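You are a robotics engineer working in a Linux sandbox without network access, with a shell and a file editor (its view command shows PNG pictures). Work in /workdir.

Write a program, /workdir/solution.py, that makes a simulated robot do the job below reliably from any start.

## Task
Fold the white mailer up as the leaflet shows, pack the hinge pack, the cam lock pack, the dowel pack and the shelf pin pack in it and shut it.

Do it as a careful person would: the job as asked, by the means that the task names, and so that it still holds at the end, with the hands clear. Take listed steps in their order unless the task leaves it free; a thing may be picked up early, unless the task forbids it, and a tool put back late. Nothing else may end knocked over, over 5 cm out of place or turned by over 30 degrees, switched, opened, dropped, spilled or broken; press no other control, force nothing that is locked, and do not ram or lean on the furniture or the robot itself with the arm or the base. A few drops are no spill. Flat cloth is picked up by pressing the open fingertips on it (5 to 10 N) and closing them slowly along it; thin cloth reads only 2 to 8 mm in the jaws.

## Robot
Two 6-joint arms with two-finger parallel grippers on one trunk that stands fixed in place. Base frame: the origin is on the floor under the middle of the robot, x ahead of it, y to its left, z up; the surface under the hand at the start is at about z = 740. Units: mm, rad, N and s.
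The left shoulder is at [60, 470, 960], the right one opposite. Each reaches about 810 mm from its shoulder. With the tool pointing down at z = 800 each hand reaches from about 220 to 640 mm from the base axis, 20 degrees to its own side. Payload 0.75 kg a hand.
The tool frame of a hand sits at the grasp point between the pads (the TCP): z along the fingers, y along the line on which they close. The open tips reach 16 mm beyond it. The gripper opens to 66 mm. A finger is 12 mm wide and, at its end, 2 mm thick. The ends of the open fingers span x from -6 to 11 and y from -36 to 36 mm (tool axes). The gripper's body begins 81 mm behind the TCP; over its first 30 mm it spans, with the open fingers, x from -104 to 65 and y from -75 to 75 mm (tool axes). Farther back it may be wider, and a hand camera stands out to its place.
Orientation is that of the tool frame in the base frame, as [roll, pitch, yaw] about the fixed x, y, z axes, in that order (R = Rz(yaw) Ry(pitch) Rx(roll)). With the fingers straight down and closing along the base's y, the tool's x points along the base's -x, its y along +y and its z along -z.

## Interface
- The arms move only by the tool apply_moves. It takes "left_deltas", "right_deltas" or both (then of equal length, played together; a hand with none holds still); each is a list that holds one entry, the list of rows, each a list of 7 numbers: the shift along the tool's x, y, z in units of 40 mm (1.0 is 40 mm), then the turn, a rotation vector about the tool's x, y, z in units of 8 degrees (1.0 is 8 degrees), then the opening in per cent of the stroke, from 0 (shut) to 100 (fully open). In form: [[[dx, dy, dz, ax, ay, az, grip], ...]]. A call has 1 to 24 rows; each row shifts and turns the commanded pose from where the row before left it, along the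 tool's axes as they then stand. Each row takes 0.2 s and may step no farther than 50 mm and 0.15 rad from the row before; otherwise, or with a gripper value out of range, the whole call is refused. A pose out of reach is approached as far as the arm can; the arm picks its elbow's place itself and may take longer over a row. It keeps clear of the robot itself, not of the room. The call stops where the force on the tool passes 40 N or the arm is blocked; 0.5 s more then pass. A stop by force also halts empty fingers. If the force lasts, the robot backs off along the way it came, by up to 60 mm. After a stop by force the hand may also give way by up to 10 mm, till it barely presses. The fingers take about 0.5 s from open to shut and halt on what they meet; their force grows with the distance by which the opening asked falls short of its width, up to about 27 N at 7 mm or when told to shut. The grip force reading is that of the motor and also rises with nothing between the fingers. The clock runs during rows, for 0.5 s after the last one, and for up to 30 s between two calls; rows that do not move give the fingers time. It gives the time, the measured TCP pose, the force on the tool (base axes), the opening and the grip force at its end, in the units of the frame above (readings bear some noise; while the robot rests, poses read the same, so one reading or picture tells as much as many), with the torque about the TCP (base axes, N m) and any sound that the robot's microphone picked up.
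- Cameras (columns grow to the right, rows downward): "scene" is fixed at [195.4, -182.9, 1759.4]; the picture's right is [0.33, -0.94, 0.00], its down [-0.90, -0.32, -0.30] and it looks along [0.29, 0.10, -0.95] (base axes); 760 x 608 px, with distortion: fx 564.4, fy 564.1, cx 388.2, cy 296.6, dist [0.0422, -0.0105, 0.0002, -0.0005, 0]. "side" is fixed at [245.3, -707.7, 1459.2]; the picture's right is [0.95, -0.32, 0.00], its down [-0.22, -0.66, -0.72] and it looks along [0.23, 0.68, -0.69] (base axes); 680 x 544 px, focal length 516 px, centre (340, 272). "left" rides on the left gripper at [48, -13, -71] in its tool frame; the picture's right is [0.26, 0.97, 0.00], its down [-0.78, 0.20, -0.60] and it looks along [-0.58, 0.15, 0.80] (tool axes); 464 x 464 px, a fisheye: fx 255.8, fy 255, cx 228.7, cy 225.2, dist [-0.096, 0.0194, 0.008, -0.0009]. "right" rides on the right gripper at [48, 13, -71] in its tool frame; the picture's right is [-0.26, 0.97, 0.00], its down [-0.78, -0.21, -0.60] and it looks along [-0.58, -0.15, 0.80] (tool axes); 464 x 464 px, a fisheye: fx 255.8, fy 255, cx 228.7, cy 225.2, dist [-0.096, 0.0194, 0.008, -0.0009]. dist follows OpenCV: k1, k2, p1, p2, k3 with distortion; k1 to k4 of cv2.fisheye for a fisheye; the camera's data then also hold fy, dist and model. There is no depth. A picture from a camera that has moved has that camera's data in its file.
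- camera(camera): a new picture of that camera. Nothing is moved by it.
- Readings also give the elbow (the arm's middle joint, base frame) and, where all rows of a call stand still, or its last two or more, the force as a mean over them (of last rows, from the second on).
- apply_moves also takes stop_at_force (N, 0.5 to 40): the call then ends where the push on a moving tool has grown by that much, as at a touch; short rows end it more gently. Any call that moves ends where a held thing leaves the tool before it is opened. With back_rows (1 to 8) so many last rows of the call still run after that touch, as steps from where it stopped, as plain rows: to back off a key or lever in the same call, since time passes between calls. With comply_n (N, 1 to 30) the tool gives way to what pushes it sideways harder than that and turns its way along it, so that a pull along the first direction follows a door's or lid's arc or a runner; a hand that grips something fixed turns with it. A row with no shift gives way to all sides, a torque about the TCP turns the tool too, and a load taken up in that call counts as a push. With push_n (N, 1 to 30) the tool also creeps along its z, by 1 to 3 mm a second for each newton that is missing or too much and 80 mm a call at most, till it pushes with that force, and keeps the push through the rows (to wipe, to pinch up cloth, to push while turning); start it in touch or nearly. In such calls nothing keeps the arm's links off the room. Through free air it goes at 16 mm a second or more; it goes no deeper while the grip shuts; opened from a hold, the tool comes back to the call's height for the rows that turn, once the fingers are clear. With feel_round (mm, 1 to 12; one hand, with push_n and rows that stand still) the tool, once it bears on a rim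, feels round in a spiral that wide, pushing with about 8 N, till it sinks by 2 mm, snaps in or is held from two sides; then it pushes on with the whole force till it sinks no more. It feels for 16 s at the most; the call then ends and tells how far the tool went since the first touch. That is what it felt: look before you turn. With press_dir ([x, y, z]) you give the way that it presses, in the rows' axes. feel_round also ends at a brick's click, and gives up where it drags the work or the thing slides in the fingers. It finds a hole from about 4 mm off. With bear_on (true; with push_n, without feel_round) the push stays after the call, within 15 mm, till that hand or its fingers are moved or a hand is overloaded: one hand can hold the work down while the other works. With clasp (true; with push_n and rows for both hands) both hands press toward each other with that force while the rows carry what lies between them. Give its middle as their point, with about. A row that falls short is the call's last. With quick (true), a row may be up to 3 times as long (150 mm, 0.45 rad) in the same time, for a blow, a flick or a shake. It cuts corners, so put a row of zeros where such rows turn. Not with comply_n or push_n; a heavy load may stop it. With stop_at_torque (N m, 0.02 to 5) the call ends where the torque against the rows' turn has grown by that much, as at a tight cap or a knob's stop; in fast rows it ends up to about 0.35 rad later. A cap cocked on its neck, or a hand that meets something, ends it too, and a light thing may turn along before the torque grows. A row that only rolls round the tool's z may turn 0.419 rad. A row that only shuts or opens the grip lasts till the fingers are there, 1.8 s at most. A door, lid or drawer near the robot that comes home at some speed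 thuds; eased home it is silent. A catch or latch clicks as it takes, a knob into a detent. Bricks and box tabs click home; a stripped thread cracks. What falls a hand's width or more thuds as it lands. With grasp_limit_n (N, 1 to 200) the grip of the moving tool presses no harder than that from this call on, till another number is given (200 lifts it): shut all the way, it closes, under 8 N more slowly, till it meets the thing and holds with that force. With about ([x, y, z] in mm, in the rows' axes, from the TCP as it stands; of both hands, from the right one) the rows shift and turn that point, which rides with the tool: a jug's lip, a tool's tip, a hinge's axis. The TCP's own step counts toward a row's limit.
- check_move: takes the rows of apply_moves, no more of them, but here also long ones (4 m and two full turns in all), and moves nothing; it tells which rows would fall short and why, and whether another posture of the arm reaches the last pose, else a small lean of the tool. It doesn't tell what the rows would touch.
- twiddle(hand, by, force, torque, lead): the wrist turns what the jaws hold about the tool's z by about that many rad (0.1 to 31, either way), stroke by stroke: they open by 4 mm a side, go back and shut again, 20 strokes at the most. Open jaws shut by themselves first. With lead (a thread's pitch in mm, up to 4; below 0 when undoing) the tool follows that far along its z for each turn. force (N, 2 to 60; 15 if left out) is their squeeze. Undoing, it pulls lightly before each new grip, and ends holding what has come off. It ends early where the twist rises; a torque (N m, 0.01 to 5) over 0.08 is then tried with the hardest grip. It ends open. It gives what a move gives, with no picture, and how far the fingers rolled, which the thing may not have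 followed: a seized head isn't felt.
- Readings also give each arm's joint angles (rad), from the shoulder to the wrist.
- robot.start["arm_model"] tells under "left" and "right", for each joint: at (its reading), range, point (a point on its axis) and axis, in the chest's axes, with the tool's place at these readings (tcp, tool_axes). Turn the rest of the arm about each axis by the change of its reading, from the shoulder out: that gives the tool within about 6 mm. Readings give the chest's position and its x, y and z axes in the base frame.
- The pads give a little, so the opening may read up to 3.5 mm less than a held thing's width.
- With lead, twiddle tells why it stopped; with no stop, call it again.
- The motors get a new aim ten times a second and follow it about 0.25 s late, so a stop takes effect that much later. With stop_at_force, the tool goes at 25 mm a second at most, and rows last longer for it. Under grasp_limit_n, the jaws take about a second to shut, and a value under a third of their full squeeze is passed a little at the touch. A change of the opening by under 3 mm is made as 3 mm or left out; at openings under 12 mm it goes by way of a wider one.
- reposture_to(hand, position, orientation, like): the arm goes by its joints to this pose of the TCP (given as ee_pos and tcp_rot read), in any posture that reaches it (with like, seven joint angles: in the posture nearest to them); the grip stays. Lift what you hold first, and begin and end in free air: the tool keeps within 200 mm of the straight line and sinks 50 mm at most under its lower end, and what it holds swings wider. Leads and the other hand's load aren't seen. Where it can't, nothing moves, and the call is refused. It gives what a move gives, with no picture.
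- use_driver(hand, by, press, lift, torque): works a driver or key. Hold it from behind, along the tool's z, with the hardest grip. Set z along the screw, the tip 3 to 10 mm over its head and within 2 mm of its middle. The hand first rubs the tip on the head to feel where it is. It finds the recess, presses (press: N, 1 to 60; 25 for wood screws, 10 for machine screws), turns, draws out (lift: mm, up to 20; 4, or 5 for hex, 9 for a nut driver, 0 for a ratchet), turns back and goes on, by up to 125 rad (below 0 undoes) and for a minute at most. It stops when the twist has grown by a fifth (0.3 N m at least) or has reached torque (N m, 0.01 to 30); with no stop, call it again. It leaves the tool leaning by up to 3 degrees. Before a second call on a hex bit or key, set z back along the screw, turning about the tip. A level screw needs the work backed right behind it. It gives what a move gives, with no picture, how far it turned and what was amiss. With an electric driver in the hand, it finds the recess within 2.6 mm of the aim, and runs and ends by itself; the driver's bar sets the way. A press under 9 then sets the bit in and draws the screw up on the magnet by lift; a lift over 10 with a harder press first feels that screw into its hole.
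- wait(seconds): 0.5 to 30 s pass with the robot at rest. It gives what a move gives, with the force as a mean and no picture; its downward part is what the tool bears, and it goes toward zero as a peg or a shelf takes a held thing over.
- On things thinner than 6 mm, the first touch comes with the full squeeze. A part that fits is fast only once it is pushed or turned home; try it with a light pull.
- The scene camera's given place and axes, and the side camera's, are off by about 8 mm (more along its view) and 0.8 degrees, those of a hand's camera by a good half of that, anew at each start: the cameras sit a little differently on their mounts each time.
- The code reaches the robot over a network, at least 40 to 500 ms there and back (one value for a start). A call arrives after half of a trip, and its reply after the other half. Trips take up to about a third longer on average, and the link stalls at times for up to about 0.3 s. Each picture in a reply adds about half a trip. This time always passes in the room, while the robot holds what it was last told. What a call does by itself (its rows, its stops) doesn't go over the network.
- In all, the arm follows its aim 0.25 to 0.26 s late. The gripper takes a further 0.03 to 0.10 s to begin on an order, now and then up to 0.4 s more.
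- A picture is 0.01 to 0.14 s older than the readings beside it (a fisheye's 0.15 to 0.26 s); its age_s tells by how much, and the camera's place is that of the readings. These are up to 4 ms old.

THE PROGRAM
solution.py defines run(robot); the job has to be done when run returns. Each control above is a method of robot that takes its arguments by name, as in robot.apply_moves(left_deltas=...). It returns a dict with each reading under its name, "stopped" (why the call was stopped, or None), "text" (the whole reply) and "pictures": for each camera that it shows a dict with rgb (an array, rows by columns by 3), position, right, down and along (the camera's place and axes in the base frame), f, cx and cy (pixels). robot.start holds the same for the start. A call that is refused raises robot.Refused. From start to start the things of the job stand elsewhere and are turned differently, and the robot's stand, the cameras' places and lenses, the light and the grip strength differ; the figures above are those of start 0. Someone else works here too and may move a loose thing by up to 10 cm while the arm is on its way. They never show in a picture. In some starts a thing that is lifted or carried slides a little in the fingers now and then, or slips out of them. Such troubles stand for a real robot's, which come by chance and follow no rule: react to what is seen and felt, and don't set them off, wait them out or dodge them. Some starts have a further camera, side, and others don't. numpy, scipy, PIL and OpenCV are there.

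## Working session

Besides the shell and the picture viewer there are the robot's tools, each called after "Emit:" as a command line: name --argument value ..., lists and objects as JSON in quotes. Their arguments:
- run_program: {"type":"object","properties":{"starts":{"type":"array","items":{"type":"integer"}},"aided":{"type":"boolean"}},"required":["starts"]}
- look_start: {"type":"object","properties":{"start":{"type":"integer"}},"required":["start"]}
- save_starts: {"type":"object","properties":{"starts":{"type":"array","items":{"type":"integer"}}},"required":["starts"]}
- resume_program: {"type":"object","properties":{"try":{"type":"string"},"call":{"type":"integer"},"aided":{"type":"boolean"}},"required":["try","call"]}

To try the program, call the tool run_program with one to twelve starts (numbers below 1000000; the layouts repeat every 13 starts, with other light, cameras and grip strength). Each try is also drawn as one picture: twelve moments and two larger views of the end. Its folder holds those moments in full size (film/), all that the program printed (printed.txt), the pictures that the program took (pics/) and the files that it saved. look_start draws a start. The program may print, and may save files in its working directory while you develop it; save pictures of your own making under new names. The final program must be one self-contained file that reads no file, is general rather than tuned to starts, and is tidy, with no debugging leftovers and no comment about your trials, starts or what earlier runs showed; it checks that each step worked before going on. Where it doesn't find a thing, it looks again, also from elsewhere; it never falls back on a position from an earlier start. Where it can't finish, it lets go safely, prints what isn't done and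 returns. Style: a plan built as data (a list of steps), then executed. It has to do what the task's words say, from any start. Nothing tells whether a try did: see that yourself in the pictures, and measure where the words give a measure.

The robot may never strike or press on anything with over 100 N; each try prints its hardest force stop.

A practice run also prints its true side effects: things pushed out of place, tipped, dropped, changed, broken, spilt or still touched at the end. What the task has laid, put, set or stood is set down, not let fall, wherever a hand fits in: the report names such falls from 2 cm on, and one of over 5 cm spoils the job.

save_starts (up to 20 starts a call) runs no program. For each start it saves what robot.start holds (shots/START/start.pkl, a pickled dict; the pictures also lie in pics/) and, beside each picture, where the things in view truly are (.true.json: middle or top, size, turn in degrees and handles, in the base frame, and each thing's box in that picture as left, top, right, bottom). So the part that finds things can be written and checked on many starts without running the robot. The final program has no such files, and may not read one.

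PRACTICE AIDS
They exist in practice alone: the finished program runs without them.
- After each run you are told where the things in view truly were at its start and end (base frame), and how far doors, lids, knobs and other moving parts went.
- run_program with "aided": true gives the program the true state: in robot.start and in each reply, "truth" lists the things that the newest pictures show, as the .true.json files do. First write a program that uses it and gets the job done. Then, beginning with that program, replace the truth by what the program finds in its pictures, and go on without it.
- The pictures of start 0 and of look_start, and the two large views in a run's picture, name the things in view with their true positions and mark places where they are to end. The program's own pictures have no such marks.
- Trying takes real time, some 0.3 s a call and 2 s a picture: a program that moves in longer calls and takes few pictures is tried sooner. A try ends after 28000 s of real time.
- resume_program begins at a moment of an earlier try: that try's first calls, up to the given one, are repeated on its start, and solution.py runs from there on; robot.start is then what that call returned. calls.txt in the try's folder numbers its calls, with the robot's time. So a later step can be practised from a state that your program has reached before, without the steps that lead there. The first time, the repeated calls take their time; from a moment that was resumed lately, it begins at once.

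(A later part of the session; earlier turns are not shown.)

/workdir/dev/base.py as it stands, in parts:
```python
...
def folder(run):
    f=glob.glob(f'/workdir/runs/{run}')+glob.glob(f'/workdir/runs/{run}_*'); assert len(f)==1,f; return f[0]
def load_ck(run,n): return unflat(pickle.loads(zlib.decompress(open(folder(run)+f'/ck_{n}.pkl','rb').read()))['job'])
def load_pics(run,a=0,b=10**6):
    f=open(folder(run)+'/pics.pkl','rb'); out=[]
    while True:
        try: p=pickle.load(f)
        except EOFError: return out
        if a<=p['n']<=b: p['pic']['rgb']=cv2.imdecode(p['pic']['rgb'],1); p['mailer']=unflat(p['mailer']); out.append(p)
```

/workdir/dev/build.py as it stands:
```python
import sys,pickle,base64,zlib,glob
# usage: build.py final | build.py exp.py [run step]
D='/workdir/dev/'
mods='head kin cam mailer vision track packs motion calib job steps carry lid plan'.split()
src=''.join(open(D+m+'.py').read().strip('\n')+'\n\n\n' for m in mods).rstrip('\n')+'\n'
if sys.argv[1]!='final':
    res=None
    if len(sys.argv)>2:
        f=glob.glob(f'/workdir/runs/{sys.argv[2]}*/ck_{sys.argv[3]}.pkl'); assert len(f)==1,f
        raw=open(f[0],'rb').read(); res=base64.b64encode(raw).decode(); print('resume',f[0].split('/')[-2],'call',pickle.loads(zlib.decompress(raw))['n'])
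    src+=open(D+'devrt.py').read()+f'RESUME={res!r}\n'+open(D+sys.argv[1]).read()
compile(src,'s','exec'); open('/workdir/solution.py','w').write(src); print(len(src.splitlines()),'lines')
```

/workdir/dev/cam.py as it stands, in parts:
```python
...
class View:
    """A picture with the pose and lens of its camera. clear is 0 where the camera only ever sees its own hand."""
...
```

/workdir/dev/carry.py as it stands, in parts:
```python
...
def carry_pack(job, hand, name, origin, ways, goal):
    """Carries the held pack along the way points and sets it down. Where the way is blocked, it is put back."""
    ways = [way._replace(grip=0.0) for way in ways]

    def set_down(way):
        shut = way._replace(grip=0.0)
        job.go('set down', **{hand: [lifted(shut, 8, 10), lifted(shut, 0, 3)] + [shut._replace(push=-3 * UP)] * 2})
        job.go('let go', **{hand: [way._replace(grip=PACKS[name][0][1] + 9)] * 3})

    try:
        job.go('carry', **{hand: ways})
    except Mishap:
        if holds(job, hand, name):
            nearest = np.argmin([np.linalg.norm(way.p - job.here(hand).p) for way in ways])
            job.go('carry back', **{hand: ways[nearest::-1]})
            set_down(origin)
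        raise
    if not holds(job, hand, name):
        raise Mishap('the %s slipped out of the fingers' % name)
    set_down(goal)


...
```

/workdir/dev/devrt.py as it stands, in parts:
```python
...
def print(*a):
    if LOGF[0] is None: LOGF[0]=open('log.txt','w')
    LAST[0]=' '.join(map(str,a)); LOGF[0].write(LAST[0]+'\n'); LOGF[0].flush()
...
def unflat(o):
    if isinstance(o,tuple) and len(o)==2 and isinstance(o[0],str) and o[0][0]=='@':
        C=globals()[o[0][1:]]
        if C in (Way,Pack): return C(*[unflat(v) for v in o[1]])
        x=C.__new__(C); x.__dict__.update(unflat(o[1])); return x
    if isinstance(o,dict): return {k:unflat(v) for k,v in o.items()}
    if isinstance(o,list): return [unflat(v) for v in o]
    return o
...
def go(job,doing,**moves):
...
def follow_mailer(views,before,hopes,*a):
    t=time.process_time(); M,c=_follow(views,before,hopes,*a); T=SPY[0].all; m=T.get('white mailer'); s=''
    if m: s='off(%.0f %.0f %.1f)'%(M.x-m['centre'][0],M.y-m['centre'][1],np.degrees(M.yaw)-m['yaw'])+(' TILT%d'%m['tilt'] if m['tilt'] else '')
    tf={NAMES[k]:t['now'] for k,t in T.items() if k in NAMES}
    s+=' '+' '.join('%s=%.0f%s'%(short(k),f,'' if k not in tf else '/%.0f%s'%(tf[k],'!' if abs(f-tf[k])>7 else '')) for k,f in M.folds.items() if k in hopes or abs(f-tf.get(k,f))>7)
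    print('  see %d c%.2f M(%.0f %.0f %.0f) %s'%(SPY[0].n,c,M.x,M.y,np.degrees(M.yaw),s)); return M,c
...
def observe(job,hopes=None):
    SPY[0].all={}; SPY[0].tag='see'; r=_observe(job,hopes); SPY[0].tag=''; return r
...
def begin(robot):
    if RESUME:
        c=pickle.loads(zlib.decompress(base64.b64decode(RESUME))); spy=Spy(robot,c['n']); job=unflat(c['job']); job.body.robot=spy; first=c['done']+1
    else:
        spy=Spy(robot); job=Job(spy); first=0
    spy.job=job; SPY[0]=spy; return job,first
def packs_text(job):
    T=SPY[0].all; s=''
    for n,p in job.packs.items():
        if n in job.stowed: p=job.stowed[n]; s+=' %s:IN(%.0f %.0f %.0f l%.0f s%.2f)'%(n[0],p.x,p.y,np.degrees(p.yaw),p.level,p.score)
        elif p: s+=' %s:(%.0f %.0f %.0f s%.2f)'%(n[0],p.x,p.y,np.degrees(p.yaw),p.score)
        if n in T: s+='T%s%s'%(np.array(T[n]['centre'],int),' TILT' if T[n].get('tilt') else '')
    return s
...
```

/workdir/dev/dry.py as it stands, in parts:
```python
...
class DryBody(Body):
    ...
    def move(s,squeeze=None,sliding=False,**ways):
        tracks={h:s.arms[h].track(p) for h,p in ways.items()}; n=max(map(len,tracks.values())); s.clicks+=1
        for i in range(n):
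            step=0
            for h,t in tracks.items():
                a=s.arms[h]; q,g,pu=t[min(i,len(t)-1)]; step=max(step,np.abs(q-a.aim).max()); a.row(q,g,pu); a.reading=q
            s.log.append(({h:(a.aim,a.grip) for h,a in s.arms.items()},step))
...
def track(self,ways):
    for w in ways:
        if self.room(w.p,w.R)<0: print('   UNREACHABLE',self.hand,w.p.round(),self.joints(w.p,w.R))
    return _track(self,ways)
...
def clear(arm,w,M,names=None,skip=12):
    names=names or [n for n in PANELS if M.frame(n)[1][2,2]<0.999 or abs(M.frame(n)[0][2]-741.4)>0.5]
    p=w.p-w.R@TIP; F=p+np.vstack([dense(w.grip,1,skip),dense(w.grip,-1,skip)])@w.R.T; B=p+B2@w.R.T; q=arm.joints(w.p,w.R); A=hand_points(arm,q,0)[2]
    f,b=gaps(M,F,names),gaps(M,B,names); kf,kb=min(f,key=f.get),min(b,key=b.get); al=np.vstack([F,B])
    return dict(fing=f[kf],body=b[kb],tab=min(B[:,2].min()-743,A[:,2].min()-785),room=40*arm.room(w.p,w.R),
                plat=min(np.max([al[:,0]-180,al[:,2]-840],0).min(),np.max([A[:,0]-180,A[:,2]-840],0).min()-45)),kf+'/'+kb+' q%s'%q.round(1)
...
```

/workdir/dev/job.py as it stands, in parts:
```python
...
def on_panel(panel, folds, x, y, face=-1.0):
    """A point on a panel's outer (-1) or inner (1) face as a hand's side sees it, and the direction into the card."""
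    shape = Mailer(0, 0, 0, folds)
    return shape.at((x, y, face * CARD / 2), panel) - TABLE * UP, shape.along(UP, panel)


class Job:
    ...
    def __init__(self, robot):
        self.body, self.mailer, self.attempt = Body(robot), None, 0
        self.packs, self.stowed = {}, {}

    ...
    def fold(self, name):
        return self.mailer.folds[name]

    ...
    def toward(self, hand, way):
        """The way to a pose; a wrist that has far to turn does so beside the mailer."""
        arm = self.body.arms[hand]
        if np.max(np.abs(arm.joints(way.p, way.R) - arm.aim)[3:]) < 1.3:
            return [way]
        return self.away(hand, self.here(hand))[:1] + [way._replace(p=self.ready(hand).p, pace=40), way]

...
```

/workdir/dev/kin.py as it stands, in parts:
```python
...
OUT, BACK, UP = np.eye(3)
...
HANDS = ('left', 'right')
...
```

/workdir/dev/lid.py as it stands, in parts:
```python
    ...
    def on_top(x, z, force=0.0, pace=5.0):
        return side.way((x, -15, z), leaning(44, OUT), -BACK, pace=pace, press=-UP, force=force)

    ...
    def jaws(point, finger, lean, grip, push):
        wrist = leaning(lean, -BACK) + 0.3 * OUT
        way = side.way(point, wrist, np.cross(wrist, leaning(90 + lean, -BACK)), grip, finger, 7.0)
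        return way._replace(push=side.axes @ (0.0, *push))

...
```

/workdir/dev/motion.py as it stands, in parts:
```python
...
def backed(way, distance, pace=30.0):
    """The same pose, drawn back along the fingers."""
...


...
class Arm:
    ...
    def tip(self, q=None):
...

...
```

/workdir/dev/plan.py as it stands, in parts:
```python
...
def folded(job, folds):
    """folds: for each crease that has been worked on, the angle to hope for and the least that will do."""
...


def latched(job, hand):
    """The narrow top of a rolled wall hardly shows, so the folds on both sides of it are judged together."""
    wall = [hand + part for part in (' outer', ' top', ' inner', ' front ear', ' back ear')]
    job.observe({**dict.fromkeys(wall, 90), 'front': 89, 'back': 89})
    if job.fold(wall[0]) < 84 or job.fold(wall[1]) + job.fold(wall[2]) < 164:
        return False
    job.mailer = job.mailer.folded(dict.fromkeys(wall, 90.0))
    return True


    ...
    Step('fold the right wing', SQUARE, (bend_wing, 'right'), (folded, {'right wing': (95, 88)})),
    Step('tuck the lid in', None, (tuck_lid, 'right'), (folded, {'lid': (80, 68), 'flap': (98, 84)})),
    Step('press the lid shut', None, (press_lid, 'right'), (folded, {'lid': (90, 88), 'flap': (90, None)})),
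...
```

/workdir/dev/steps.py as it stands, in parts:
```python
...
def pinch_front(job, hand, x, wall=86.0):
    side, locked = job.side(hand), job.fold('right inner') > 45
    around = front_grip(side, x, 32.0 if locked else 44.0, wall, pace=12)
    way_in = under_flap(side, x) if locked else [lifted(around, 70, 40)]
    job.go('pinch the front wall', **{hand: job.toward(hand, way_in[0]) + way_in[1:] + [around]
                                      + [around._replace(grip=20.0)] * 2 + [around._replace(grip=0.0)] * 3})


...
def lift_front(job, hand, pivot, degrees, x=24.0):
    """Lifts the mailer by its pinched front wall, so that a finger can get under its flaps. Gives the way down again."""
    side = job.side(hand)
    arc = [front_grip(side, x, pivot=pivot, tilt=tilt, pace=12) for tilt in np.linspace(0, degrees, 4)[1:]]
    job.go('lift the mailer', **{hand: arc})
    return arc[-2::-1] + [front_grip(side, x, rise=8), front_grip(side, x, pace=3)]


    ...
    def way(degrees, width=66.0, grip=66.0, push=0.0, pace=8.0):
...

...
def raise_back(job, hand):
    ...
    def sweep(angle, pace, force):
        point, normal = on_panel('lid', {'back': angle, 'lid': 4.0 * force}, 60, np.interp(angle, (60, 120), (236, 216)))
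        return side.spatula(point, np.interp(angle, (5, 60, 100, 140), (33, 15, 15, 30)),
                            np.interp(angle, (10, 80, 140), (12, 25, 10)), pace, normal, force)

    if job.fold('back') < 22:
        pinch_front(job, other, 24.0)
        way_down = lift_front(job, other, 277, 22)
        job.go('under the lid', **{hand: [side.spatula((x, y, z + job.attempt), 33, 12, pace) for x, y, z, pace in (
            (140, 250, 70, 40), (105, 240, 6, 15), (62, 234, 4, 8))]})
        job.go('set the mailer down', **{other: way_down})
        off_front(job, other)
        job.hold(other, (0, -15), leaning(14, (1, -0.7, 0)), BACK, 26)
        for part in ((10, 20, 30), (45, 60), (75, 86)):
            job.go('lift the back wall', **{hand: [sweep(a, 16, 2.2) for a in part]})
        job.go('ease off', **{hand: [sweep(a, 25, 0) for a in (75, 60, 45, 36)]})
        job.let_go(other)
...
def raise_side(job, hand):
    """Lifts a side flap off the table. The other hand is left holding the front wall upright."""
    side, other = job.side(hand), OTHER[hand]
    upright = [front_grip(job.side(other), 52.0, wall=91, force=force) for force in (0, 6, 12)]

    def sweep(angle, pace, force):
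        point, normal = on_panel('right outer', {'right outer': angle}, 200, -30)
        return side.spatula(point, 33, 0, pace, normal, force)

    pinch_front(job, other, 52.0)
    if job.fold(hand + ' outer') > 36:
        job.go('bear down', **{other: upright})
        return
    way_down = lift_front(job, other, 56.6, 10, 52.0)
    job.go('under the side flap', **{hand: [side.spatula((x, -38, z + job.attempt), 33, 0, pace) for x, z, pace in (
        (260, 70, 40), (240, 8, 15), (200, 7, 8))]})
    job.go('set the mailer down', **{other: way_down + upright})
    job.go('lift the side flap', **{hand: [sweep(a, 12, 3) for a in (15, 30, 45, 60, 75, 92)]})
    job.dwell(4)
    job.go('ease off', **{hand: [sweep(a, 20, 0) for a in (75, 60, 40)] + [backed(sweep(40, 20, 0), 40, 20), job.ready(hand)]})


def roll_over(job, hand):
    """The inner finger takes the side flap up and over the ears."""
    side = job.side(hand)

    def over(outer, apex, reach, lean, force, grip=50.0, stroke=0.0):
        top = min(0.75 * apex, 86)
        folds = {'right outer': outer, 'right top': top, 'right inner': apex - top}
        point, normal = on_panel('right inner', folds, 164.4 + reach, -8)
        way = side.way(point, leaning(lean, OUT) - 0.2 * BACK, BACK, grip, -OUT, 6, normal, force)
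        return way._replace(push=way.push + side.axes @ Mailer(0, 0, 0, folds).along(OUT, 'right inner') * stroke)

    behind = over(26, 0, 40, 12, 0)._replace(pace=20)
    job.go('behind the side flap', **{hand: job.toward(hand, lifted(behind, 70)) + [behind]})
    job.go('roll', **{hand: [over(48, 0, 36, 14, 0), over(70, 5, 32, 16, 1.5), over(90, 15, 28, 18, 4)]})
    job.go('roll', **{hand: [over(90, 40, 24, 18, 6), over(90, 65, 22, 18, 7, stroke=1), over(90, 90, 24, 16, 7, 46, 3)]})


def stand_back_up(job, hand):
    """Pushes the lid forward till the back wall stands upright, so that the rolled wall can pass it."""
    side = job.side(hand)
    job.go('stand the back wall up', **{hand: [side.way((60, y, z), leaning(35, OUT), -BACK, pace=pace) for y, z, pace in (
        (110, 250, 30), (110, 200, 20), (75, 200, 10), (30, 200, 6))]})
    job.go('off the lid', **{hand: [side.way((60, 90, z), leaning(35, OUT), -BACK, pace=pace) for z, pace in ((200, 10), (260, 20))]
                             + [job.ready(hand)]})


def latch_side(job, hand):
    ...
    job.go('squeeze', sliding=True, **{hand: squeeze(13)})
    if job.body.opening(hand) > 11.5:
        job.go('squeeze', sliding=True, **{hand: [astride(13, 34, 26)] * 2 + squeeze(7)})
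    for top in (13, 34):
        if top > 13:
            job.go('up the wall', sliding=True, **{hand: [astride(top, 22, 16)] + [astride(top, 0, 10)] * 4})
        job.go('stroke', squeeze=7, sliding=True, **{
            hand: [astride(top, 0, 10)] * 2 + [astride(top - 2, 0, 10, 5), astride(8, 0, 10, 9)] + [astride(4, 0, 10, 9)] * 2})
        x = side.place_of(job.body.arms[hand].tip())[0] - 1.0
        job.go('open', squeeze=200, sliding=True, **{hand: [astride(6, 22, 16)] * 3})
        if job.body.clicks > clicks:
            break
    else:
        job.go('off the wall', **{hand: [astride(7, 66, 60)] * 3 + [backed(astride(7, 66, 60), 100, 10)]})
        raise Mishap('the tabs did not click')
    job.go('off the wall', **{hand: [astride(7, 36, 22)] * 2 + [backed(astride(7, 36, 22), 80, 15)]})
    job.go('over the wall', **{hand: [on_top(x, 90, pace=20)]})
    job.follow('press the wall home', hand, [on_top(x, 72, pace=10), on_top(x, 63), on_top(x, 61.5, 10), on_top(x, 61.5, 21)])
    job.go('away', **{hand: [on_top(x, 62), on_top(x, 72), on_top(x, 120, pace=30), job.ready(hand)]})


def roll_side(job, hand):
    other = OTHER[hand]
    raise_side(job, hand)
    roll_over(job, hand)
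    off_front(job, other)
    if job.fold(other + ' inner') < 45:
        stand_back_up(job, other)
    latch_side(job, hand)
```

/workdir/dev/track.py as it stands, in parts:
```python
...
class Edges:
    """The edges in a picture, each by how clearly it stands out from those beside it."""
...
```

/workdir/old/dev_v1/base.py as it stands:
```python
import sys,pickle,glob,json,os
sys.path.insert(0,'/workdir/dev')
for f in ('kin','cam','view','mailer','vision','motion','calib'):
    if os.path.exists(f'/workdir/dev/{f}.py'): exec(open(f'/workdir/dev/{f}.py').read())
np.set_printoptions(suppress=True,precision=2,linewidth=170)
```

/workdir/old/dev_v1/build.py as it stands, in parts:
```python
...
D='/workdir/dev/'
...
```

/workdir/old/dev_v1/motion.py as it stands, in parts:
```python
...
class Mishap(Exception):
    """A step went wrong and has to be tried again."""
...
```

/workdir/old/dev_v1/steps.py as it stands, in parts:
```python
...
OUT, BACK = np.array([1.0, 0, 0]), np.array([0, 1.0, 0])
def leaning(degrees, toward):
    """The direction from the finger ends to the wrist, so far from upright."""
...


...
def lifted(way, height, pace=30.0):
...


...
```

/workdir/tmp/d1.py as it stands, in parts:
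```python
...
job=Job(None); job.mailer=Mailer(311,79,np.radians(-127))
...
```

```bash
cd /workdir; cp -r dev old/dev_069; grep -n "sliding" dev/*.py | cut -c1-150; grep -n "follow_mailer" dev/*.py tmp/d1.py | cut -c1-170; cat dev/mailer.py | sed -n 1,92p
```

```text
dev/dry.py:33:    def move(s,squeeze=None,sliding=False,**ways):
dev/job.py:66:                self.go(doing, sliding=True, **{hand: [way]})
dev/lid.py:34:    job.go('bend the flap', sliding=True, **{hand: [pinch(a, pace=20) for a in (20, 40, 60, 80, 94 + 4 * job.attempt) if a > first]})
dev/lid.py:36:    job.go('ease off', sliding=True, **{hand: [pinch(a, pace=30) for a in (75, 52)] + [pinch(52, 24)] * 3})
dev/motion.py:146:    def move(self, squeeze=None, sliding=False, **ways):
dev/motion.py:147:        """Takes hands along their way points. With sliding, card that leaves the jaws does not end the move."""
dev/motion.py:156:            if stop and not (sliding and 'held thing' in stop):
dev/steps.py:99:    job.go('tilt', sliding=True, **{hand: [way(8, width, 52, 14, 6), way(32, width - 1, 50, 14, 12)]})
dev/steps.py:100:    job.go('off the ear', squeeze=200, sliding=True, **{
dev/steps.py:281:    job.go('squeeze', sliding=True, **{hand: squeeze(13)})
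dev/steps.py:283:        job.go('squeeze', sliding=True, **{hand: [astride(13, 34, 26)] * 2 + squeeze(7)})
dev/steps.py:286:            job.go('up the wall', sliding=True, **{hand: [astride(top, 22, 16)] + [astride(top, 0, 10)] * 4})
dev/steps.py:287:        job.go('stroke', squeeze=7, sliding=True, **{
dev/steps.py:290:        job.go('open', squeeze=200, sliding=True, **{hand: [astride(6, 22, 16)] * 3})
dev/calib.py:108:        now, clarity = follow_mailer([body.look('scene')], calibration.mailer, {})
dev/devrt.py:69:_follow=follow_mailer
dev/devrt.py:70:def follow_mailer(views,before,hopes,*a):
dev/job.py:135:            mailer, clarity = follow_mailer(views, self.mailer, hopes, reach, degrees)
dev/track.py:162:def follow_mailer(views, before, hopes, reach=21.0, degrees=8.0):
# ---------------------------------------------------------------- the mailer
# Blank coordinates: origin in the middle of the bottom, x to the right, y toward the lid, z up
# from the card's middle plane. Only the right half is listed; the left one is its mirror image.

TABLE = 740.0
CARD = 2.8
HALF_OUTLINE = np.array([
    (0, -104.5), (5.5, -106), (9.3, -110), (10.5, -115), (95, -115), (95, -113.5), (122, -111),
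    (147, -97.5), (147, -62), (144, -59.5), (147, -57.5), (157.5, -57.5), (157.5, -54), (221, -50.5),
    (221, 50.5), (157.5, 54), (157.5, 57.5), (147, 57.5), (144, 59.5), (147, 62), (147, 97.5),
    (122, 111), (97, 113.5), (97, 119), (108, 125), (122, 141), (137, 166), (137, 201), (88, 218.5),
    (88, 225), (82.5, 225), (82.5, 255), (80, 266), (71, 274.5), (60, 277), (0, 277)], float)
SLOTS = [np.array([(88.7, y - 11.7), (88.7, y + 11.7), (93.3, y + 11.7), (93.3, y - 11.7), (88.7, y - 11.7)])
         for y in (-30, 30)]


def mirrored(half):
    return list(half) + [(-x, y) for x, y in half[::-1]]


def make_panels():
    """name: (parent, point on the crease, direction away from the crease, corners)."""
    panels = {
        'bottom': (None, (0, 0), (0, 1), mirrored([(98.2, -56.6), (98.2, 56.6)])),
        'front': ('bottom', (0, -56.6), (0, -1), mirrored([(95, -115), (95, -56.6)])),
        'back': ('bottom', (0, 56.6), (0, 1), mirrored([(95, 56.6), (95, 115.3)])),
        'lid': ('back', (0, 115.3), (0, 1), mirrored([(87.5, 115.3), (87.5, 225.5)])),
        'flap': ('lid', (0, 225.5), (0, 1), mirrored([(82.5, 225.5), (82.5, 255), (80, 266), (71, 274.5), (60, 277)])),
    }
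    for side, s in (('left', -1), ('right', 1)):
        for name, parent, x, corners in (
                ('front ear', 'front', 95, [(95, -113.5), (122, -111), (147, -97.5), (147, -62), (144, -59.5), (95, -58.5)]),
                ('back ear', 'back', 95, [(95, 58.5), (144, 59.5), (147, 62), (147, 97.5), (122, 111), (95, 113.5)]),
                ('outer', 'bottom', 98.2, [(98.2, -57.5), (157.5, -57.5), (157.5, 57.5), (98.2, 57.5)]),
                ('top', side + ' outer', 157.5, [(157.5, -54), (164.4, -53.6), (164.4, 53.6), (157.5, 54)]),
                ('inner', side + ' top', 164.4, [(164.4, -53.6), (221, -50.5), (221, 50.5), (164.4, 53.6)]),
                ('wing', 'lid', 87.5, [(87.5, 117), (97, 119), (108, 125), (122, 141), (137, 166), (137, 201), (87.5, 218.5)])):
            panels[side + ' ' + name] = (parent, (s * x, 0), (s, 0), [(s * u, v) for u, v in corners[::s]])
    return panels


PANELS = make_panels()


class Mailer:
    """Where the mailer lies and how far each crease is folded (degrees)."""

    def __init__(self, x, y, yaw, folds=None):
        self.x, self.y, self.yaw = x, y, yaw
        self.folds = {**dict.fromkeys(PANELS, 0.0), **(folds or {})}

    def folded(self, folds):
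        return Mailer(self.x, self.y, self.yaw, {**self.folds, **folds})

    def lies_at(self, other, mm, degrees):
        return np.hypot(self.x - other.x, self.y - other.y) <= mm and abs(self.yaw - other.yaw) <= np.radians(degrees)

    def frames(self):
        """For each panel, the shift and turn that take blank coordinates on it to the room."""
        frames = {'bottom': (np.array([self.x, self.y, TABLE + CARD / 2]), rz(self.yaw))}
        for panel, (parent, (u, v), (du, dv), _) in list(PANELS.items())[1:]:
            p, R = frames[parent]
            turn, crease = rexp(np.radians(self.folds[panel]) * np.array([dv, -du, 0.0])), np.array([u, v, 0.0])
            frames[panel] = p + R @ (crease - turn @ crease), R @ turn
        return frames

    def frame(self, panel='bottom'):
        return self.frames()[panel]

    def at(self, point, panel='bottom'):
        p, R = self.frame(panel)
        return p + np.asarray(point, float) @ R.T

    def along(self, direction, panel='bottom'):
        return np.asarray(direction, float) @ self.frame(panel)[1].T


def outline_samples(step=5.0):
    """Points along the flat blank's cut edges, with their outward normals."""
    points, normals = [], []
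    for line in [HALF_OUTLINE] + SLOTS:
        for a, b in zip(line[:-1], line[1:]):
            length = np.linalg.norm(b - a)
            if length < 5:
                continue
            t = (b - a) / length
            for u in np.linspace(0, length, max(1, int((length - 3) / step)) + 2)[1:-1]:
                for s in (1, -1):
                    points.append([s * (a[0] + t[0] * u), a[1] + t[1] * u, CARD / 2])
                    normals.append([s * t[1], -t[0], 0])
    return np.array(points), np.array(normals)
```

View /workdir/runs/069_start10/film.png

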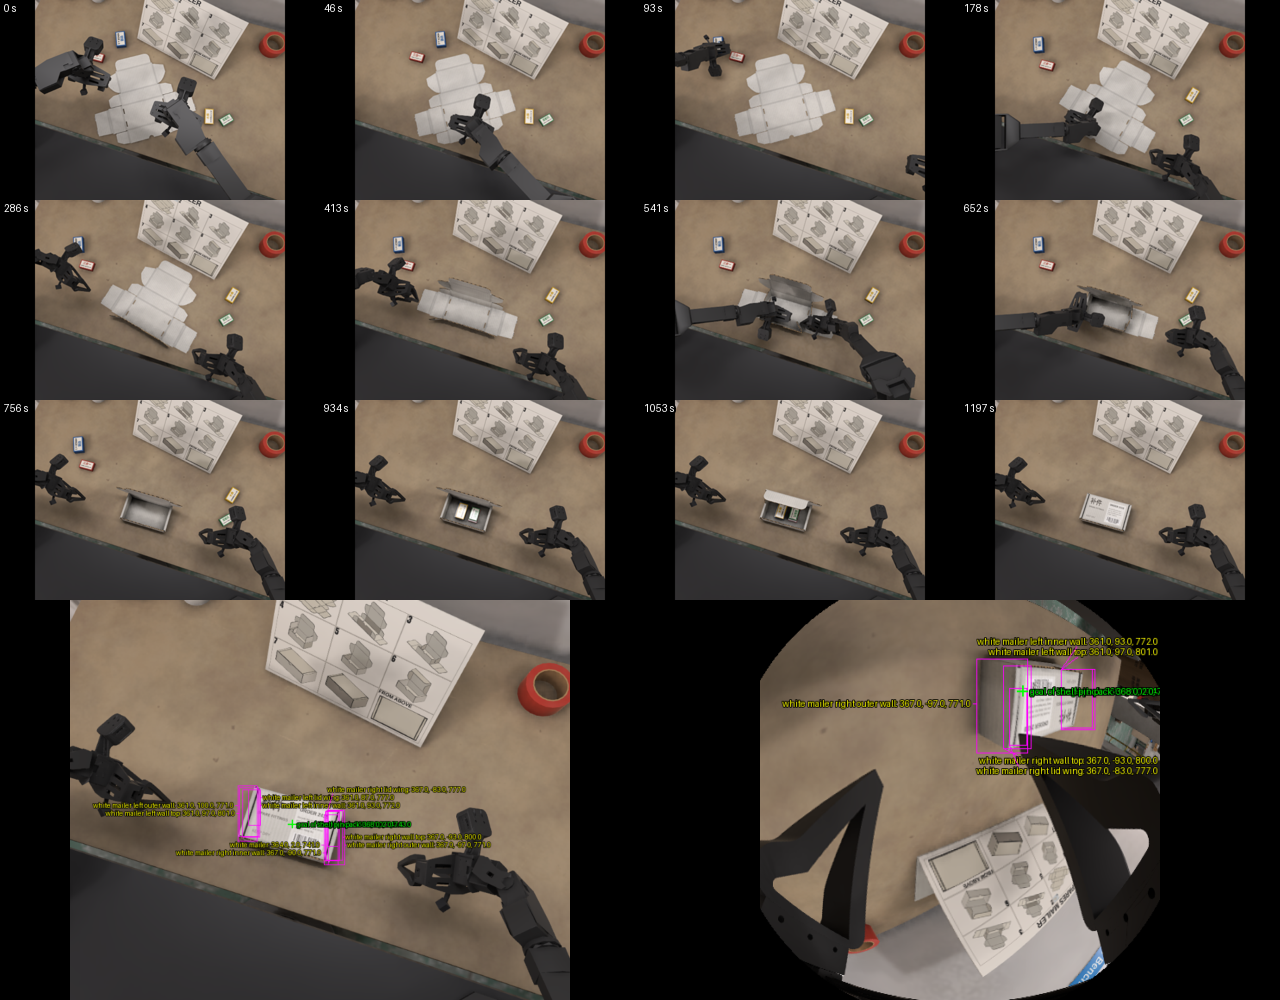

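```bash
cd /workdir; python3 - <<'E'
import re
def sub(p,a,b,n=1):
    s=open('dev/'+p).read(); assert s.count(a)>=1,(p,a); assert n==0 or s.count(a)==n,(p,a,s.count(a)); open('dev/'+p,'w').write(s.replace(a,b))
# locked folds
sub('track.py','''def follow_mailer(views, before, hopes, reach=21.0, degrees=8.0):
    """The mailer as the pictures show it, and how strong the edges at its rims are on average.
    hopes: for the folds that may have changed, the angles that they should have now."""
    pictures, expected = [Edges(view) for view in views], before.folded(hopes)
    spreads = {name: 30.0 if name in hopes else 3.0 for name, fold in expected.folds.items() if fold or name in hopes}
''','''def follow_mailer(views, before, hopes, reach=21.0, degrees=8.0, locked=()):
    """The mailer as the pictures show it, and how strong the edges at its rims are on average.
    hopes: for the folds that may have changed, the angles that they should have now. locked: those that cannot change."""
    hopes = {name: hope for name, hope in hopes.items() if name not in locked}
    pictures, expected = [Edges(view) for view in views], before.folded(hopes)
    spreads = {name: 30.0 if name in hopes else 3.0 for name, fold in expected.folds.items()
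               if name in hopes or fold and name not in locked}
''')
sub('job.py','self.packs, self.stowed = {}, {}','self.locked, self.packs, self.stowed = set(), {}, {}')
sub('job.py','follow_mailer(views, self.mailer, hopes, reach, degrees)','follow_mailer(views, self.mailer, hopes, reach, degrees, self.locked)')
sub('plan.py','''    job.observe({**dict.fromkeys(wall, 90), 'front': 89, 'back': 89})
    if job.fold(wall[0]) < 84 or job.fold(wall[1]) + job.fold(wall[2]) < 164:
        return False
    job.mailer = job.mailer.folded(dict.fromkeys(wall, 90.0))
    return True''','''    square = {**dict.fromkeys(wall, 90.0), 'front': 89.0, 'back': 89.0}
    job.observe(square)
    if job.fold(wall[0]) < 84 or job.fold(wall[1]) + job.fold(wall[2]) < 164:
        return False
    job.mailer = job.mailer.folded(square)
    job.locked.update(square)
    return True''')
sub('steps.py',"job.fold('right inner') > 45","'right inner' in job.locked",2)
sub('steps.py',"if job.fold(other + ' inner') < 45:","if not job.locked:")
sub('carry.py',"job.fold('right inner') > 45","'right inner' in job.locked")
# slips end only those moves in which something is held up
for p in ('job.py','lid.py','steps.py'):
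    s=open('dev/'+p).read(); open('dev/'+p,'w').write(s.replace(' sliding=True,',''))
sub('dry.py','sliding=False','carrying=False')
sub('motion.py','''    def move(self, squeeze=None, sliding=False, **ways):
        """Takes hands along their way points. With sliding, card that leaves the jaws does not end the move."""
        tracks = {hand: self.arms[hand].track(path) for hand, path in ways.items()}
        options = {} if squeeze is None else {'grasp_limit_n': squeeze}
''','''    def move(self, squeeze=None, carrying=False, **ways):
        """Takes hands along their way points. Unless something is being carried, card may slide out of the jaws."""
        tracks = {hand: self.arms[hand].track(path) for hand, path in ways.items()}
        options, slides_left = {} if squeeze is None else {'grasp_limit_n': squeeze}, 0 if carrying else 4
''')
sub('motion.py','''            if stop and not (sliding and 'held thing' in stop):
                raise Mishap(stop)
            if stop:
''','''            if stop and not (slides_left and 'held thing' in stop):
                raise Mishap(stop)
            if stop:
                slides_left -= 1
''')
sub('steps.py',"job.go('lift the mailer', **","job.go('lift the mailer', carrying=True, **")
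sub('steps.py',"job.go('under the lid', **","job.go('under the lid', carrying=True, **")
sub('steps.py',"job.go('under the side flap', **","job.go('under the side flap', carrying=True, **")
sub('carry.py',"job.go('carry', **","job.go('carry', carrying=True, **")
sub('carry.py',"job.go('carry back', **","job.go('carry back', carrying=True, **")
sub('steps.py',"tip())[0] - 1.0","tip())[0] - 3.0")
sub('steps.py',"on_top(x, 61.5, 21)","on_top(x, 61.5, 22)")
# taking up a half rolled wall
sub('steps.py','''def stand_back_up(job, hand):''','''def take_up_roll(job, hand):
    """A side flap that has sprung open half rolled is stood up by the outer finger, with the inner one over it."""
    side = job.side(hand)

    def against(outer, lean, grip=66.0, force=0.0):
        point, normal = on_panel('right outer', {'right outer': outer}, 98.2 + 40, -8)
        return side.way(point, leaning(lean, OUT) - 0.2 * BACK, BACK, grip, OUT, 7, normal, force)

    behind = against(min(job.fold(hand + ' outer'), 50) - 12, 50)
    job.go('behind the side flap', **{hand: job.toward(hand, backed(behind, 100, 40)) + [behind._replace(pace=12)]})
    job.go('roll', **{hand: [against(70, 42, force=2), against(90, 34, force=3), against(90, 16, 46, 2)]})


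def stand_back_up(job, hand):''')
sub('steps.py',"    roll_over(job, hand)\n","    (roll_over if job.fold(hand + ' top') < 25 else take_up_roll)(job, hand)\n")
sub('devrt.py',"job=unflat(c['job']); job.body.robot=spy;","job=unflat(c['job']); job.body.robot=spy; relock(job);")
sub('devrt.py',"def packs_text(job):","""def relock(job):
    if not hasattr(job,'locked'):
        job.locked=set()
        for h in HANDS:
            if job.fold(h+' inner')>80:
                sq={**dict.fromkeys([h+p for p in (' outer',' top',' inner',' front ear',' back ear')],90.),'front':89.,'back':89.}; job.locked.update(sq); job.mailer=job.mailer.folded(sq)
def packs_text(job):""")
E
grep -n "job.go('off the ear'" -A2 dev/steps.py; cat dev/base.py; cat tmp/d1.py | head -40
```

```text
100:    job.go('off the ear', squeeze=200, **{
101-        hand: [way(32, width, 58, 4), way(32), way(32), lifted(way(16), 25, 20), lifted(way(0), 60)]})
102-
import sys,pickle,glob,json,os,zlib
sys.path.insert(0,'/workdir/dev')
for f in 'head kin cam mailer vision track packs motion calib job steps carry lid plan view'.split(): exec(open(f'/workdir/dev/{f}.py').read())
np.set_printoptions(suppress=True,precision=2,linewidth=170)
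def unflat(o):
    if isinstance(o,tuple) and len(o)==2 and isinstance(o[0],str) and o[0][0]=='@':
        C=globals()[o[0][1:]]
        if C in (Way,Pack): return C(*[unflat(v) for v in o[1]])
        x=C.__new__(C); x.__dict__.update(unflat(o[1])); return x
    if isinstance(o,dict): return {k:unflat(v) for k,v in o.items()}
    if isinstance(o,list): return [unflat(v) for v in o]
    return o
def folder(run):
    f=glob.glob(f'/workdir/runs/{run}')+glob.glob(f'/workdir/runs/{run}_*'); assert len(f)==1,f; return f[0]
def load_ck(run,n): return unflat(pickle.loads(zlib.decompress(open(folder(run)+f'/ck_{n}.pkl','rb').read()))['job'])
def load_pics(run,a=0,b=10**6):
    f=open(folder(run)+'/pics.pkl','rb'); out=[]
    while True:
        try: p=pickle.load(f)
        except EOFError: return out
        if a<=p['n']<=b: p['pic']['rgb']=cv2.imdecode(p['pic']['rgb'],1); p['mailer']=unflat(p['mailer']); out.append(p)
import faulthandler; faulthandler.dump_traceback_later(400,exit=True)
exec(open('/workdir/dev/dry.py').read())
job=Job(None); job.mailer=Mailer(311,79,np.radians(-127))
job.packs={'hinge pack':Pack(430,450,-0.94),'dowel pack':Pack(420,-240,4.57),'cam lock pack':Pack(457,339,-1.15),'shelf pin pack':Pack(540,-340,2.71)}
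def observe(job,hopes=None):
    job.go('look',**{h:[job.ready(h)._replace(grip=66.)] for h in HANDS}); job.mailer=job.mailer.folded(hopes or {}); return [None]
Job.observe=observe
DryBody.look=lambda s,c:None
CUR=[None]
def find_pack(view,name,levels=None):
    job.body.width=PACKS[name][0][1]
    if levels:
        levels=sorted(levels)
        x={'h':-28,'d':-28,'c':30,'s':30}[name[0]]; return Pack(*job.mailer.at((x,3,0))[:2],job.mailer.yaw+np.pi/2,levels[-1],0.5)
    return job.packs[name]
def search_packs(*a): pass
import sys
for k,step in list(enumerate(PLAN))[2:]:
    VERBOSE[0]=str(k) in sys.argv
    print('--',step.what); carry_out(job,step)
    if job.attempt: print('attempts',job.attempt)
job.retreat()
print(ROWS)
```

```bash
cd /workdir; cat > tmp/lk.py <<'E'
exec(open('/workdir/dev/base.py').read())
NM={'lid':'lid','tuck flap':'flap','left lid wing':'left wing','right lid wing':'right wing'}
for run in sys.argv[1:]:
    job=load_ck(run,8); n0=pickle.loads(zlib.decompress(open(folder(run)+'/ck_8.pkl','rb').read()))['n']
    P=[p for p in load_pics(run,n0+1) if p['tag']=='see']; print(run)
    sq={**{h+p:90. for h in HANDS for p in (' outer',' top',' inner',' front ear',' back ear')},'front':89.,'back':89.}
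    for k in range(0,len(P),3):
        G=P[k:k+3]; views=[View(p['pic'],p['pose'],job.body.arms[p['cam']].clear if p['cam'] in HANDS else None) for p in G]
        T={}; [T.update(p['truth']) for p in G]; m=T['white mailer']
        before=G[0]['mailer'].folded(sq); tf={v:T[k]['now'] for k,v in NM.items() if k in T}
        hopes={'lid':before.folds['lid'],**{n:f for n,f in tf.items() if abs(f-before.folds[n])>12}}
        if hopes['lid']>30 and 'flap' not in hopes: hopes['flap']=98
        M,c=follow_mailer(views,before,hopes,21,8,set(sq))
        print('  %d c%.2f off(%.0f %.0f %.1f) lid=%.0f/%s flap=%.0f'%(G[0]['n'],c,M.x-m['centre'][0],M.y-m['centre'][1],np.degrees(M.yaw)-m['yaw'],M.folds['lid'],tf.get('lid'),M.folds['flap']))
E
python3 tmp/lk.py 069_start8 069_start6 069_start2; python3 tmp/d1.py | tail -30 | cut -c1-160
```

```text
069_start8
  239 c0.64 off(0 -0 -0.2) lid=10/None flap=0
  253 c0.61 off(0 -0 -0.2) lid=10/None flap=0
  267 c0.59 off(0 -0 -0.3) lid=10/None flap=0
  281 c0.57 off(0 -0 -0.3) lid=10/None flap=0
  295 c0.61 off(0 -0 -0.3) lid=10/None flap=0
  309 c0.55 off(2 0 -0.4) lid=14/None flap=0
  323 c0.56 off(1 0 0.2) lid=8/None flap=0
  339 c0.45 off(2 1 0.2) lid=9/None flap=0
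  353 c0.55 off(2 1 -0.4) lid=8/None flap=50
  379 c0.37 off(0 0 -0.2) lid=54/None flap=51
  401 c0.37 off(-5 -0 0.3) lid=52/None flap=58
  421 c0.39 off(-4 -0 0.4) lid=52/None flap=57
  441 c0.39 off(-2 -0 -1.4) lid=54/None flap=52
069_start6
  248 c0.58 off(3 -1 0.4) lid=9/None flap=0
  262 c0.58 off(3 -2 0.4) lid=9/None flap=0
  276 c0.56 off(3 -2 0.4) lid=9/None flap=0
  300 c0.60 off(3 -2 0.4) lid=9/None flap=0
  314 c0.57 off(3 -1 0.4) lid=9/None flap=0
  329 c0.55 off(3 -2 0.3) lid=7/None flap=0
  346 c0.48 off(3 -2 0.5) lid=10/None flap=0
  361 c0.52 off(4 -2 -0.1) lid=6/None flap=52
  387 c0.47 off(2 -2 0.1) lid=93/None flap=54
  399 c0.54 off(1 -2 0.2) lid=93/None flap=74
069_start2
  246 c0.59 off(1 -0 -0.5) lid=10/None flap=0
  260 c0.56 off(1 0 -0.4) lid=10/None flap=0
  274 c0.57 off(1 0 -0.5) lid=10/None flap=0
  298 c0.57 off(1 -0 -0.4) lid=10/None flap=0
  314 c0.58 off(1 -0 -0.4) lid=10/None flap=0
  328 c0.54 off(3 -1 -0.1) lid=7/None flap=0
  345 c0.41 off(3 -0 0.2) lid=9/None flap=0
  359 c0.51 off(3 -0 0.1) lid=7/None flap=51
  386 c0.48 off(2 -0 0.5) lid=85/82.1 flap=103
  398 c0.52 off(1 -0 0.4) lid=93/90.8 flap=95
  410 c0.52 off(1 0 0.4) lid=93/90.8 flap=97
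off the front wall     l rows  28 room 0.47(j5) step 0.15 table 113 plat  59 hands  31 body 3 flap fingers 1 front
-- pack the hinge pack
away                   r rows  31 room 0.57(j1) step 0.21 table 162 plat  62 hands 162 body - fingers -
-- pack the cam lock pack
out of the tray        l rows  39 room 0.27(j1) step 0.22 table  75 plat  39 hands 121 body 17 lid fingers -
away                   l rows  31 room 0.56(j1) step 0.21 table 162 plat  62 hands 153 body - fingers -
-- pack the dowel pack
out of the tray        r rows  37 room 0.31(j1) step 0.21 table  96 plat  41 hands 123 body 14 lid fingers -
away                   r rows  31 room 0.57(j1) step 0.21 table 162 plat  62 hands 162 body - fingers -
-- pack the shelf pin pack
away                   l rows  31 room 0.56(j1) step 0.21 table 162 plat  62 hands 153 body - fingers -
-- fold the left wing
-- fold the tuck flap
-- fold the right wing
-- tuck the lid in
over the flap          r rows  23 room 0.40(j1) step 0.25 table 186 plat 101 hands  74 body - fingers 2 flap
steer the flap in      r rows   3 room 0.51(j1) step 0.03 table 186 plat 116 hands  56 body 1 flap fingers 0 flap
steer the flap in      r rows   3 room 0.51(j1) step 0.02 table 170 plat 101 hands  42 body 0 flap fingers 0 flap
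steer the flap in      r rows   4 room 0.51(j1) step 0.02 table 158 plat  91 hands  33 body 0 flap fingers 0 flap
steer the flap in      r rows   3 room 0.53(j1) step 0.02 table 149 plat  84 hands  27 body 1 flap fingers 0 flap
steer the flap in      r rows   4 room 0.54(j1) step 0.03 table 139 plat  75 hands  22 body 0 flap fingers 0 flap
steer the flap in      r rows   7 room 0.56(j1) step 0.02 table 128 plat  62 hands  18 body 0 flap fingers 0 flap
steer the flap in      r rows   8 room 0.57(j1) step 0.02 table 119 plat  50 hands  17 body 0 flap fingers 2 flap
bring the lid down     r rows   3 room 0.58(j1) step 0.02 table 118 plat  48 hands  19 body 0 flap fingers 6 front
bring the lid down     r rows   5 room 0.58(j1) step 0.02 table 119 plat  48 hands  18 body 0 flap fingers 3 flap
bring the lid down     r rows   7 room 0.56(j1) step 0.02 table 121 plat  49 hands  14 body 0 flap fingers 4 flap
bring the lid down     r rows   4 room 0.54(j1) step 0.02 table 122 plat  55 hands  11 body 0 flap fingers 5 flap
off the lid            r rows  19 room 0.54(j1) step 0.11 table 125 plat  59 hands  14 body 0 flap fingers 0 flap
-- press the lid shut
[3737]
```

```bash
cd /workdir; cat > tmp/lk2.py <<'E'
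exec(open('/workdir/dev/base.py').read())
NM={'lid':'lid','tuck flap':'flap','left lid wing':'left wing','right lid wing':'right wing','front wall':'front','back wall':'back'}
for run in sys.argv[1:]:
    print(run)
    for k in range(9,19):
        try: job=load_ck(run,k)
        except Exception: break
        n=pickle.loads(zlib.decompress(open(folder(run)+f'/ck_{k}.pkl','rb').read()))['n']
        T={}; [T.update(p['truth']) for p in load_pics(run,n-30,n)]
        if k in(9,14,15,16,17,18): print('  ',k,{a:'%.1f/%s'%(job.fold(v),T[a]['now'] if a in T else None) for a,v in NM.items()})
E
python3 tmp/lk2.py 069_start2 069_start10 069_start0 | sed "s/ lid wing/w/g; s/ wall//g; s/'//g"
```

```text
069_start2
   9 {lid: 8.8/None, tuck flap: 0.0/None, leftw: 0.0/0.1, rightw: 0.0/-0.7, front: 89.9/None, back: 89.4/None}
   14 {lid: 5.4/8.7, tuck flap: 0.0/0.1, leftw: 90.9/92.1, rightw: 0.0/-0.7, front: 90.7/None, back: 90.0/None}
   15 {lid: 5.9/None, tuck flap: 53.5/None, leftw: 91.9/92.1, rightw: 0.0/-0.6, front: 90.8/None, back: 90.0/None}
   16 {lid: 3.3/None, tuck flap: 53.5/None, leftw: 92.4/92.0, rightw: 98.6/96.9, front: 90.9/None, back: 91.1/None}
   17 {lid: 81.9/82.1, tuck flap: 91.8/None, leftw: 92.3/92.0, rightw: 98.5/96.8, front: 89.9/None, back: 91.5/None}
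   18 {lid: 90.4/90.8, tuck flap: 90.6/None, leftw: 92.3/92.0, rightw: 98.5/96.7, front: 89.4/None, back: 91.6/None}
069_start10
   9 {lid: 7.7/None, tuck flap: 0.0/None, leftw: 0.0/0.1, rightw: 0.0/0.9, front: 90.5/None, back: 89.0/None}
   14 {lid: 4.7/None, tuck flap: 0.0/0.9, leftw: 95.2/95.4, rightw: 0.0/0.9, front: 91.4/None, back: 90.0/None}
   15 {lid: 7.8/None, tuck flap: 51.0/None, leftw: 95.0/95.4, rightw: 0.0/0.8, front: 91.3/None, back: 89.8/None}
   16 {lid: 3.8/None, tuck flap: 50.3/None, leftw: 95.9/95.3, rightw: 95.8/94.5, front: 91.3/None, back: 90.0/None}
   17 {lid: 81.6/None, tuck flap: 98.1/None, leftw: 95.8/95.3, rightw: 95.7/94.4, front: 90.6/None, back: 91.7/None}
   18 {lid: 89.0/None, tuck flap: 90.3/None, leftw: 95.8/95.3, rightw: 95.7/94.4, front: 89.8/None, back: 91.5/None}
069_start0
   9 {lid: 8.8/None, tuck flap: 0.0/None, leftw: 0.0/0.0, rightw: 0.0/0.9, front: 90.7/None, back: 88.7/None}
   14 {lid: 4.9/7.4, tuck flap: 0.0/0.8, leftw: 95.0/94.8, rightw: 0.0/0.9, front: 91.1/90.6, back: 89.9/None}
   15 {lid: 6.5/None, tuck flap: 56.3/None, leftw: 95.2/94.7, rightw: 0.0/0.8, front: 90.8/None, back: 89.0/None}
   16 {lid: 2.2/None, tuck flap: 56.0/None, leftw: 95.4/94.7, rightw: 100.4/99.3, front: 91.0/None, back: 90.8/None}
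   17 {lid: 81.2/None, tuck flap: 92.4/None, leftw: 95.3/94.7, rightw: 100.4/99.2, front: 90.5/None, back: 91.8/None}
   18 {lid: 88.6/None, tuck flap: 87.6/None, leftw: 95.3/94.7, rightw: 100.4/99.2, front: 89.5/None, back: 91.7/None}
```

```bash
cd /workdir; python3 - <<'E'
def sub(p,a,b,n=1):
    s=open('dev/'+p).read(); assert s.count(a)==n,(p,a,s.count(a)); open('dev/'+p,'w').write(s.replace(a,b))
sub('plan.py',"square = {**dict.fromkeys(wall, 90.0), 'front': 89.0, 'back': 89.0}","square = dict.fromkeys(wall + ['front', 'back'], 90.0)")
sub('devrt.py',"'front':89.,'back':89.","'front':90.,'back':90.")
sub('steps.py',"""    job.go('off the ear', squeeze=200, **{
        hand: [way(32, width, 58, 4), way(32), way(32), lifted(way(16), 25, 20), lifted(way(0), 60)]})""","""    job.go('off the ear', squeeze=200, **{hand: [way(32, width, 58, 4), way(32), way(32), lifted(way(16), 25, 20), lifted(way(0), 60)]})""")
E
sed -i "s/'front':89.,'back':89./'front':90.,'back':90./; s/if abs(f-before.folds\[n\])>12}}/if abs(f-before.folds[n])>12}}; nx=P[k+3]['mailer'] if k+3<len(P) else before; hopes.update({n:nx.folds[n] for n in ('lid','flap','left wing','right wing') if abs(nx.folds[n]-before.folds[n])>20})/; s/if hopes\['lid'\]>30 and.*/pass/" tmp/lk.py; python3 tmp/lk.py 069_start8 069_start6 069_start2 | cut -c1-60 | paste - - - 
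cat > dev/e1.py <<'E'
LAST_STEP=9
_latch=latch_side
def latch_side(job,hand):
    if job.attempt==0:
        side=job.side(hand)
        def astride(z, grip, width, force=0.0, lean=0.0):
            return side.way((100.5 - width / 2, -8, z), leaning(lean, OUT) - 0.2 * BACK, BACK, grip, pace=5)._replace(push=-force * UP)
        job.go('down the inner wall', **{hand: [astride(46, 42, 42, 5, 8), astride(30, 42, 42, 4, 2), astride(18, 42, 42, 2)] + [astride(13, 42, 42)] * 2})
        raise Mishap('test')
    SPLIT.clear()
    _latch(job,hand)
SPLIT={'roll'}
PEEK={'behind the side flap':('scene','side')}
E
python3 dev/build.py e1.py 069_start16 8
```

```text
069_start8	  239 c0.63 off(-1 -0 -0.3) lid=8/None flap=0	  253 c0.60 off(-0 -0 -0.3) lid=8/None flap=0
  267 c0.59 off(-0 -0 -0.3) lid=8/None flap=0	  281 c0.56 off(-0 -0 -0.3) lid=8/None flap=0	  295 c0.61 off(-0 -0 -0.3) lid=8/None flap=0
  309 c0.58 off(1 0 -0.4) lid=12/None flap=0	  323 c0.57 off(0 0 0.3) lid=6/None flap=0	  339 c0.53 off(1 0 0.2) lid=7/None flap=52
  353 c0.56 off(1 0 -0.4) lid=6/None flap=51	  379 c0.42 off(-1 0 -0.1) lid=52/None flap=53	  401 c0.40 off(-2 -0 -0.1) lid=52/None flap=54
  421 c0.44 off(-1 -0 -0.0) lid=52/None flap=55	  441 c0.43 off(-2 -0 -0.6) lid=52/None flap=55	069_start6
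  248 c0.60 off(2 -1 0.4) lid=7/None flap=0	  262 c0.60 off(2 -2 0.4) lid=7/None flap=0	  276 c0.58 off(2 -2 0.4) lid=8/None flap=0
  300 c0.62 off(2 -2 0.4) lid=8/None flap=0	  314 c0.58 off(2 -1 0.3) lid=8/None flap=0	  329 c0.58 off(2 -2 0.4) lid=5/None flap=0
  346 c0.55 off(2 -2 0.4) lid=7/None flap=53	  361 c0.54 off(3 -2 -0.2) lid=4/None flap=53	  387 c0.59 off(1 -1 0.1) lid=85/None flap=80
  399 c0.59 off(1 -2 0.2) lid=91/None flap=97	069_start2	  246 c0.60 off(1 0 -0.5) lid=8/None flap=0
  260 c0.58 off(1 0 -0.4) lid=8/None flap=0	  274 c0.58 off(1 0 -0.5) lid=8/None flap=0	  298 c0.58 off(1 -0 -0.4) lid=8/None flap=0
  314 c0.59 off(1 -0 -0.4) lid=8/None flap=0	  328 c0.58 off(2 -1 -0.0) lid=6/None flap=0	  345 c0.55 off(2 -0 0.2) lid=6/None flap=53
  359 c0.55 off(2 -0 0.1) lid=5/None flap=52	  386 c0.56 off(1 0 0.5) lid=84/82.1 flap=90	  398 c0.56 off(1 0 0.4) lid=91/90.8 flap=92
  410 c0.57 off(1 0 0.4) lid=92/90.8 flap=89		
resume 069_start16 call 223
1967 lines
```

```bash
cd /workdir; sed -i "s/'flap': (98, 84)/'flap': (98, None)/" dev/plan.py; python3 dev/build.py e1.py 069_start16 8
```

```text
resume 069_start16 call 223
1967 lines
```

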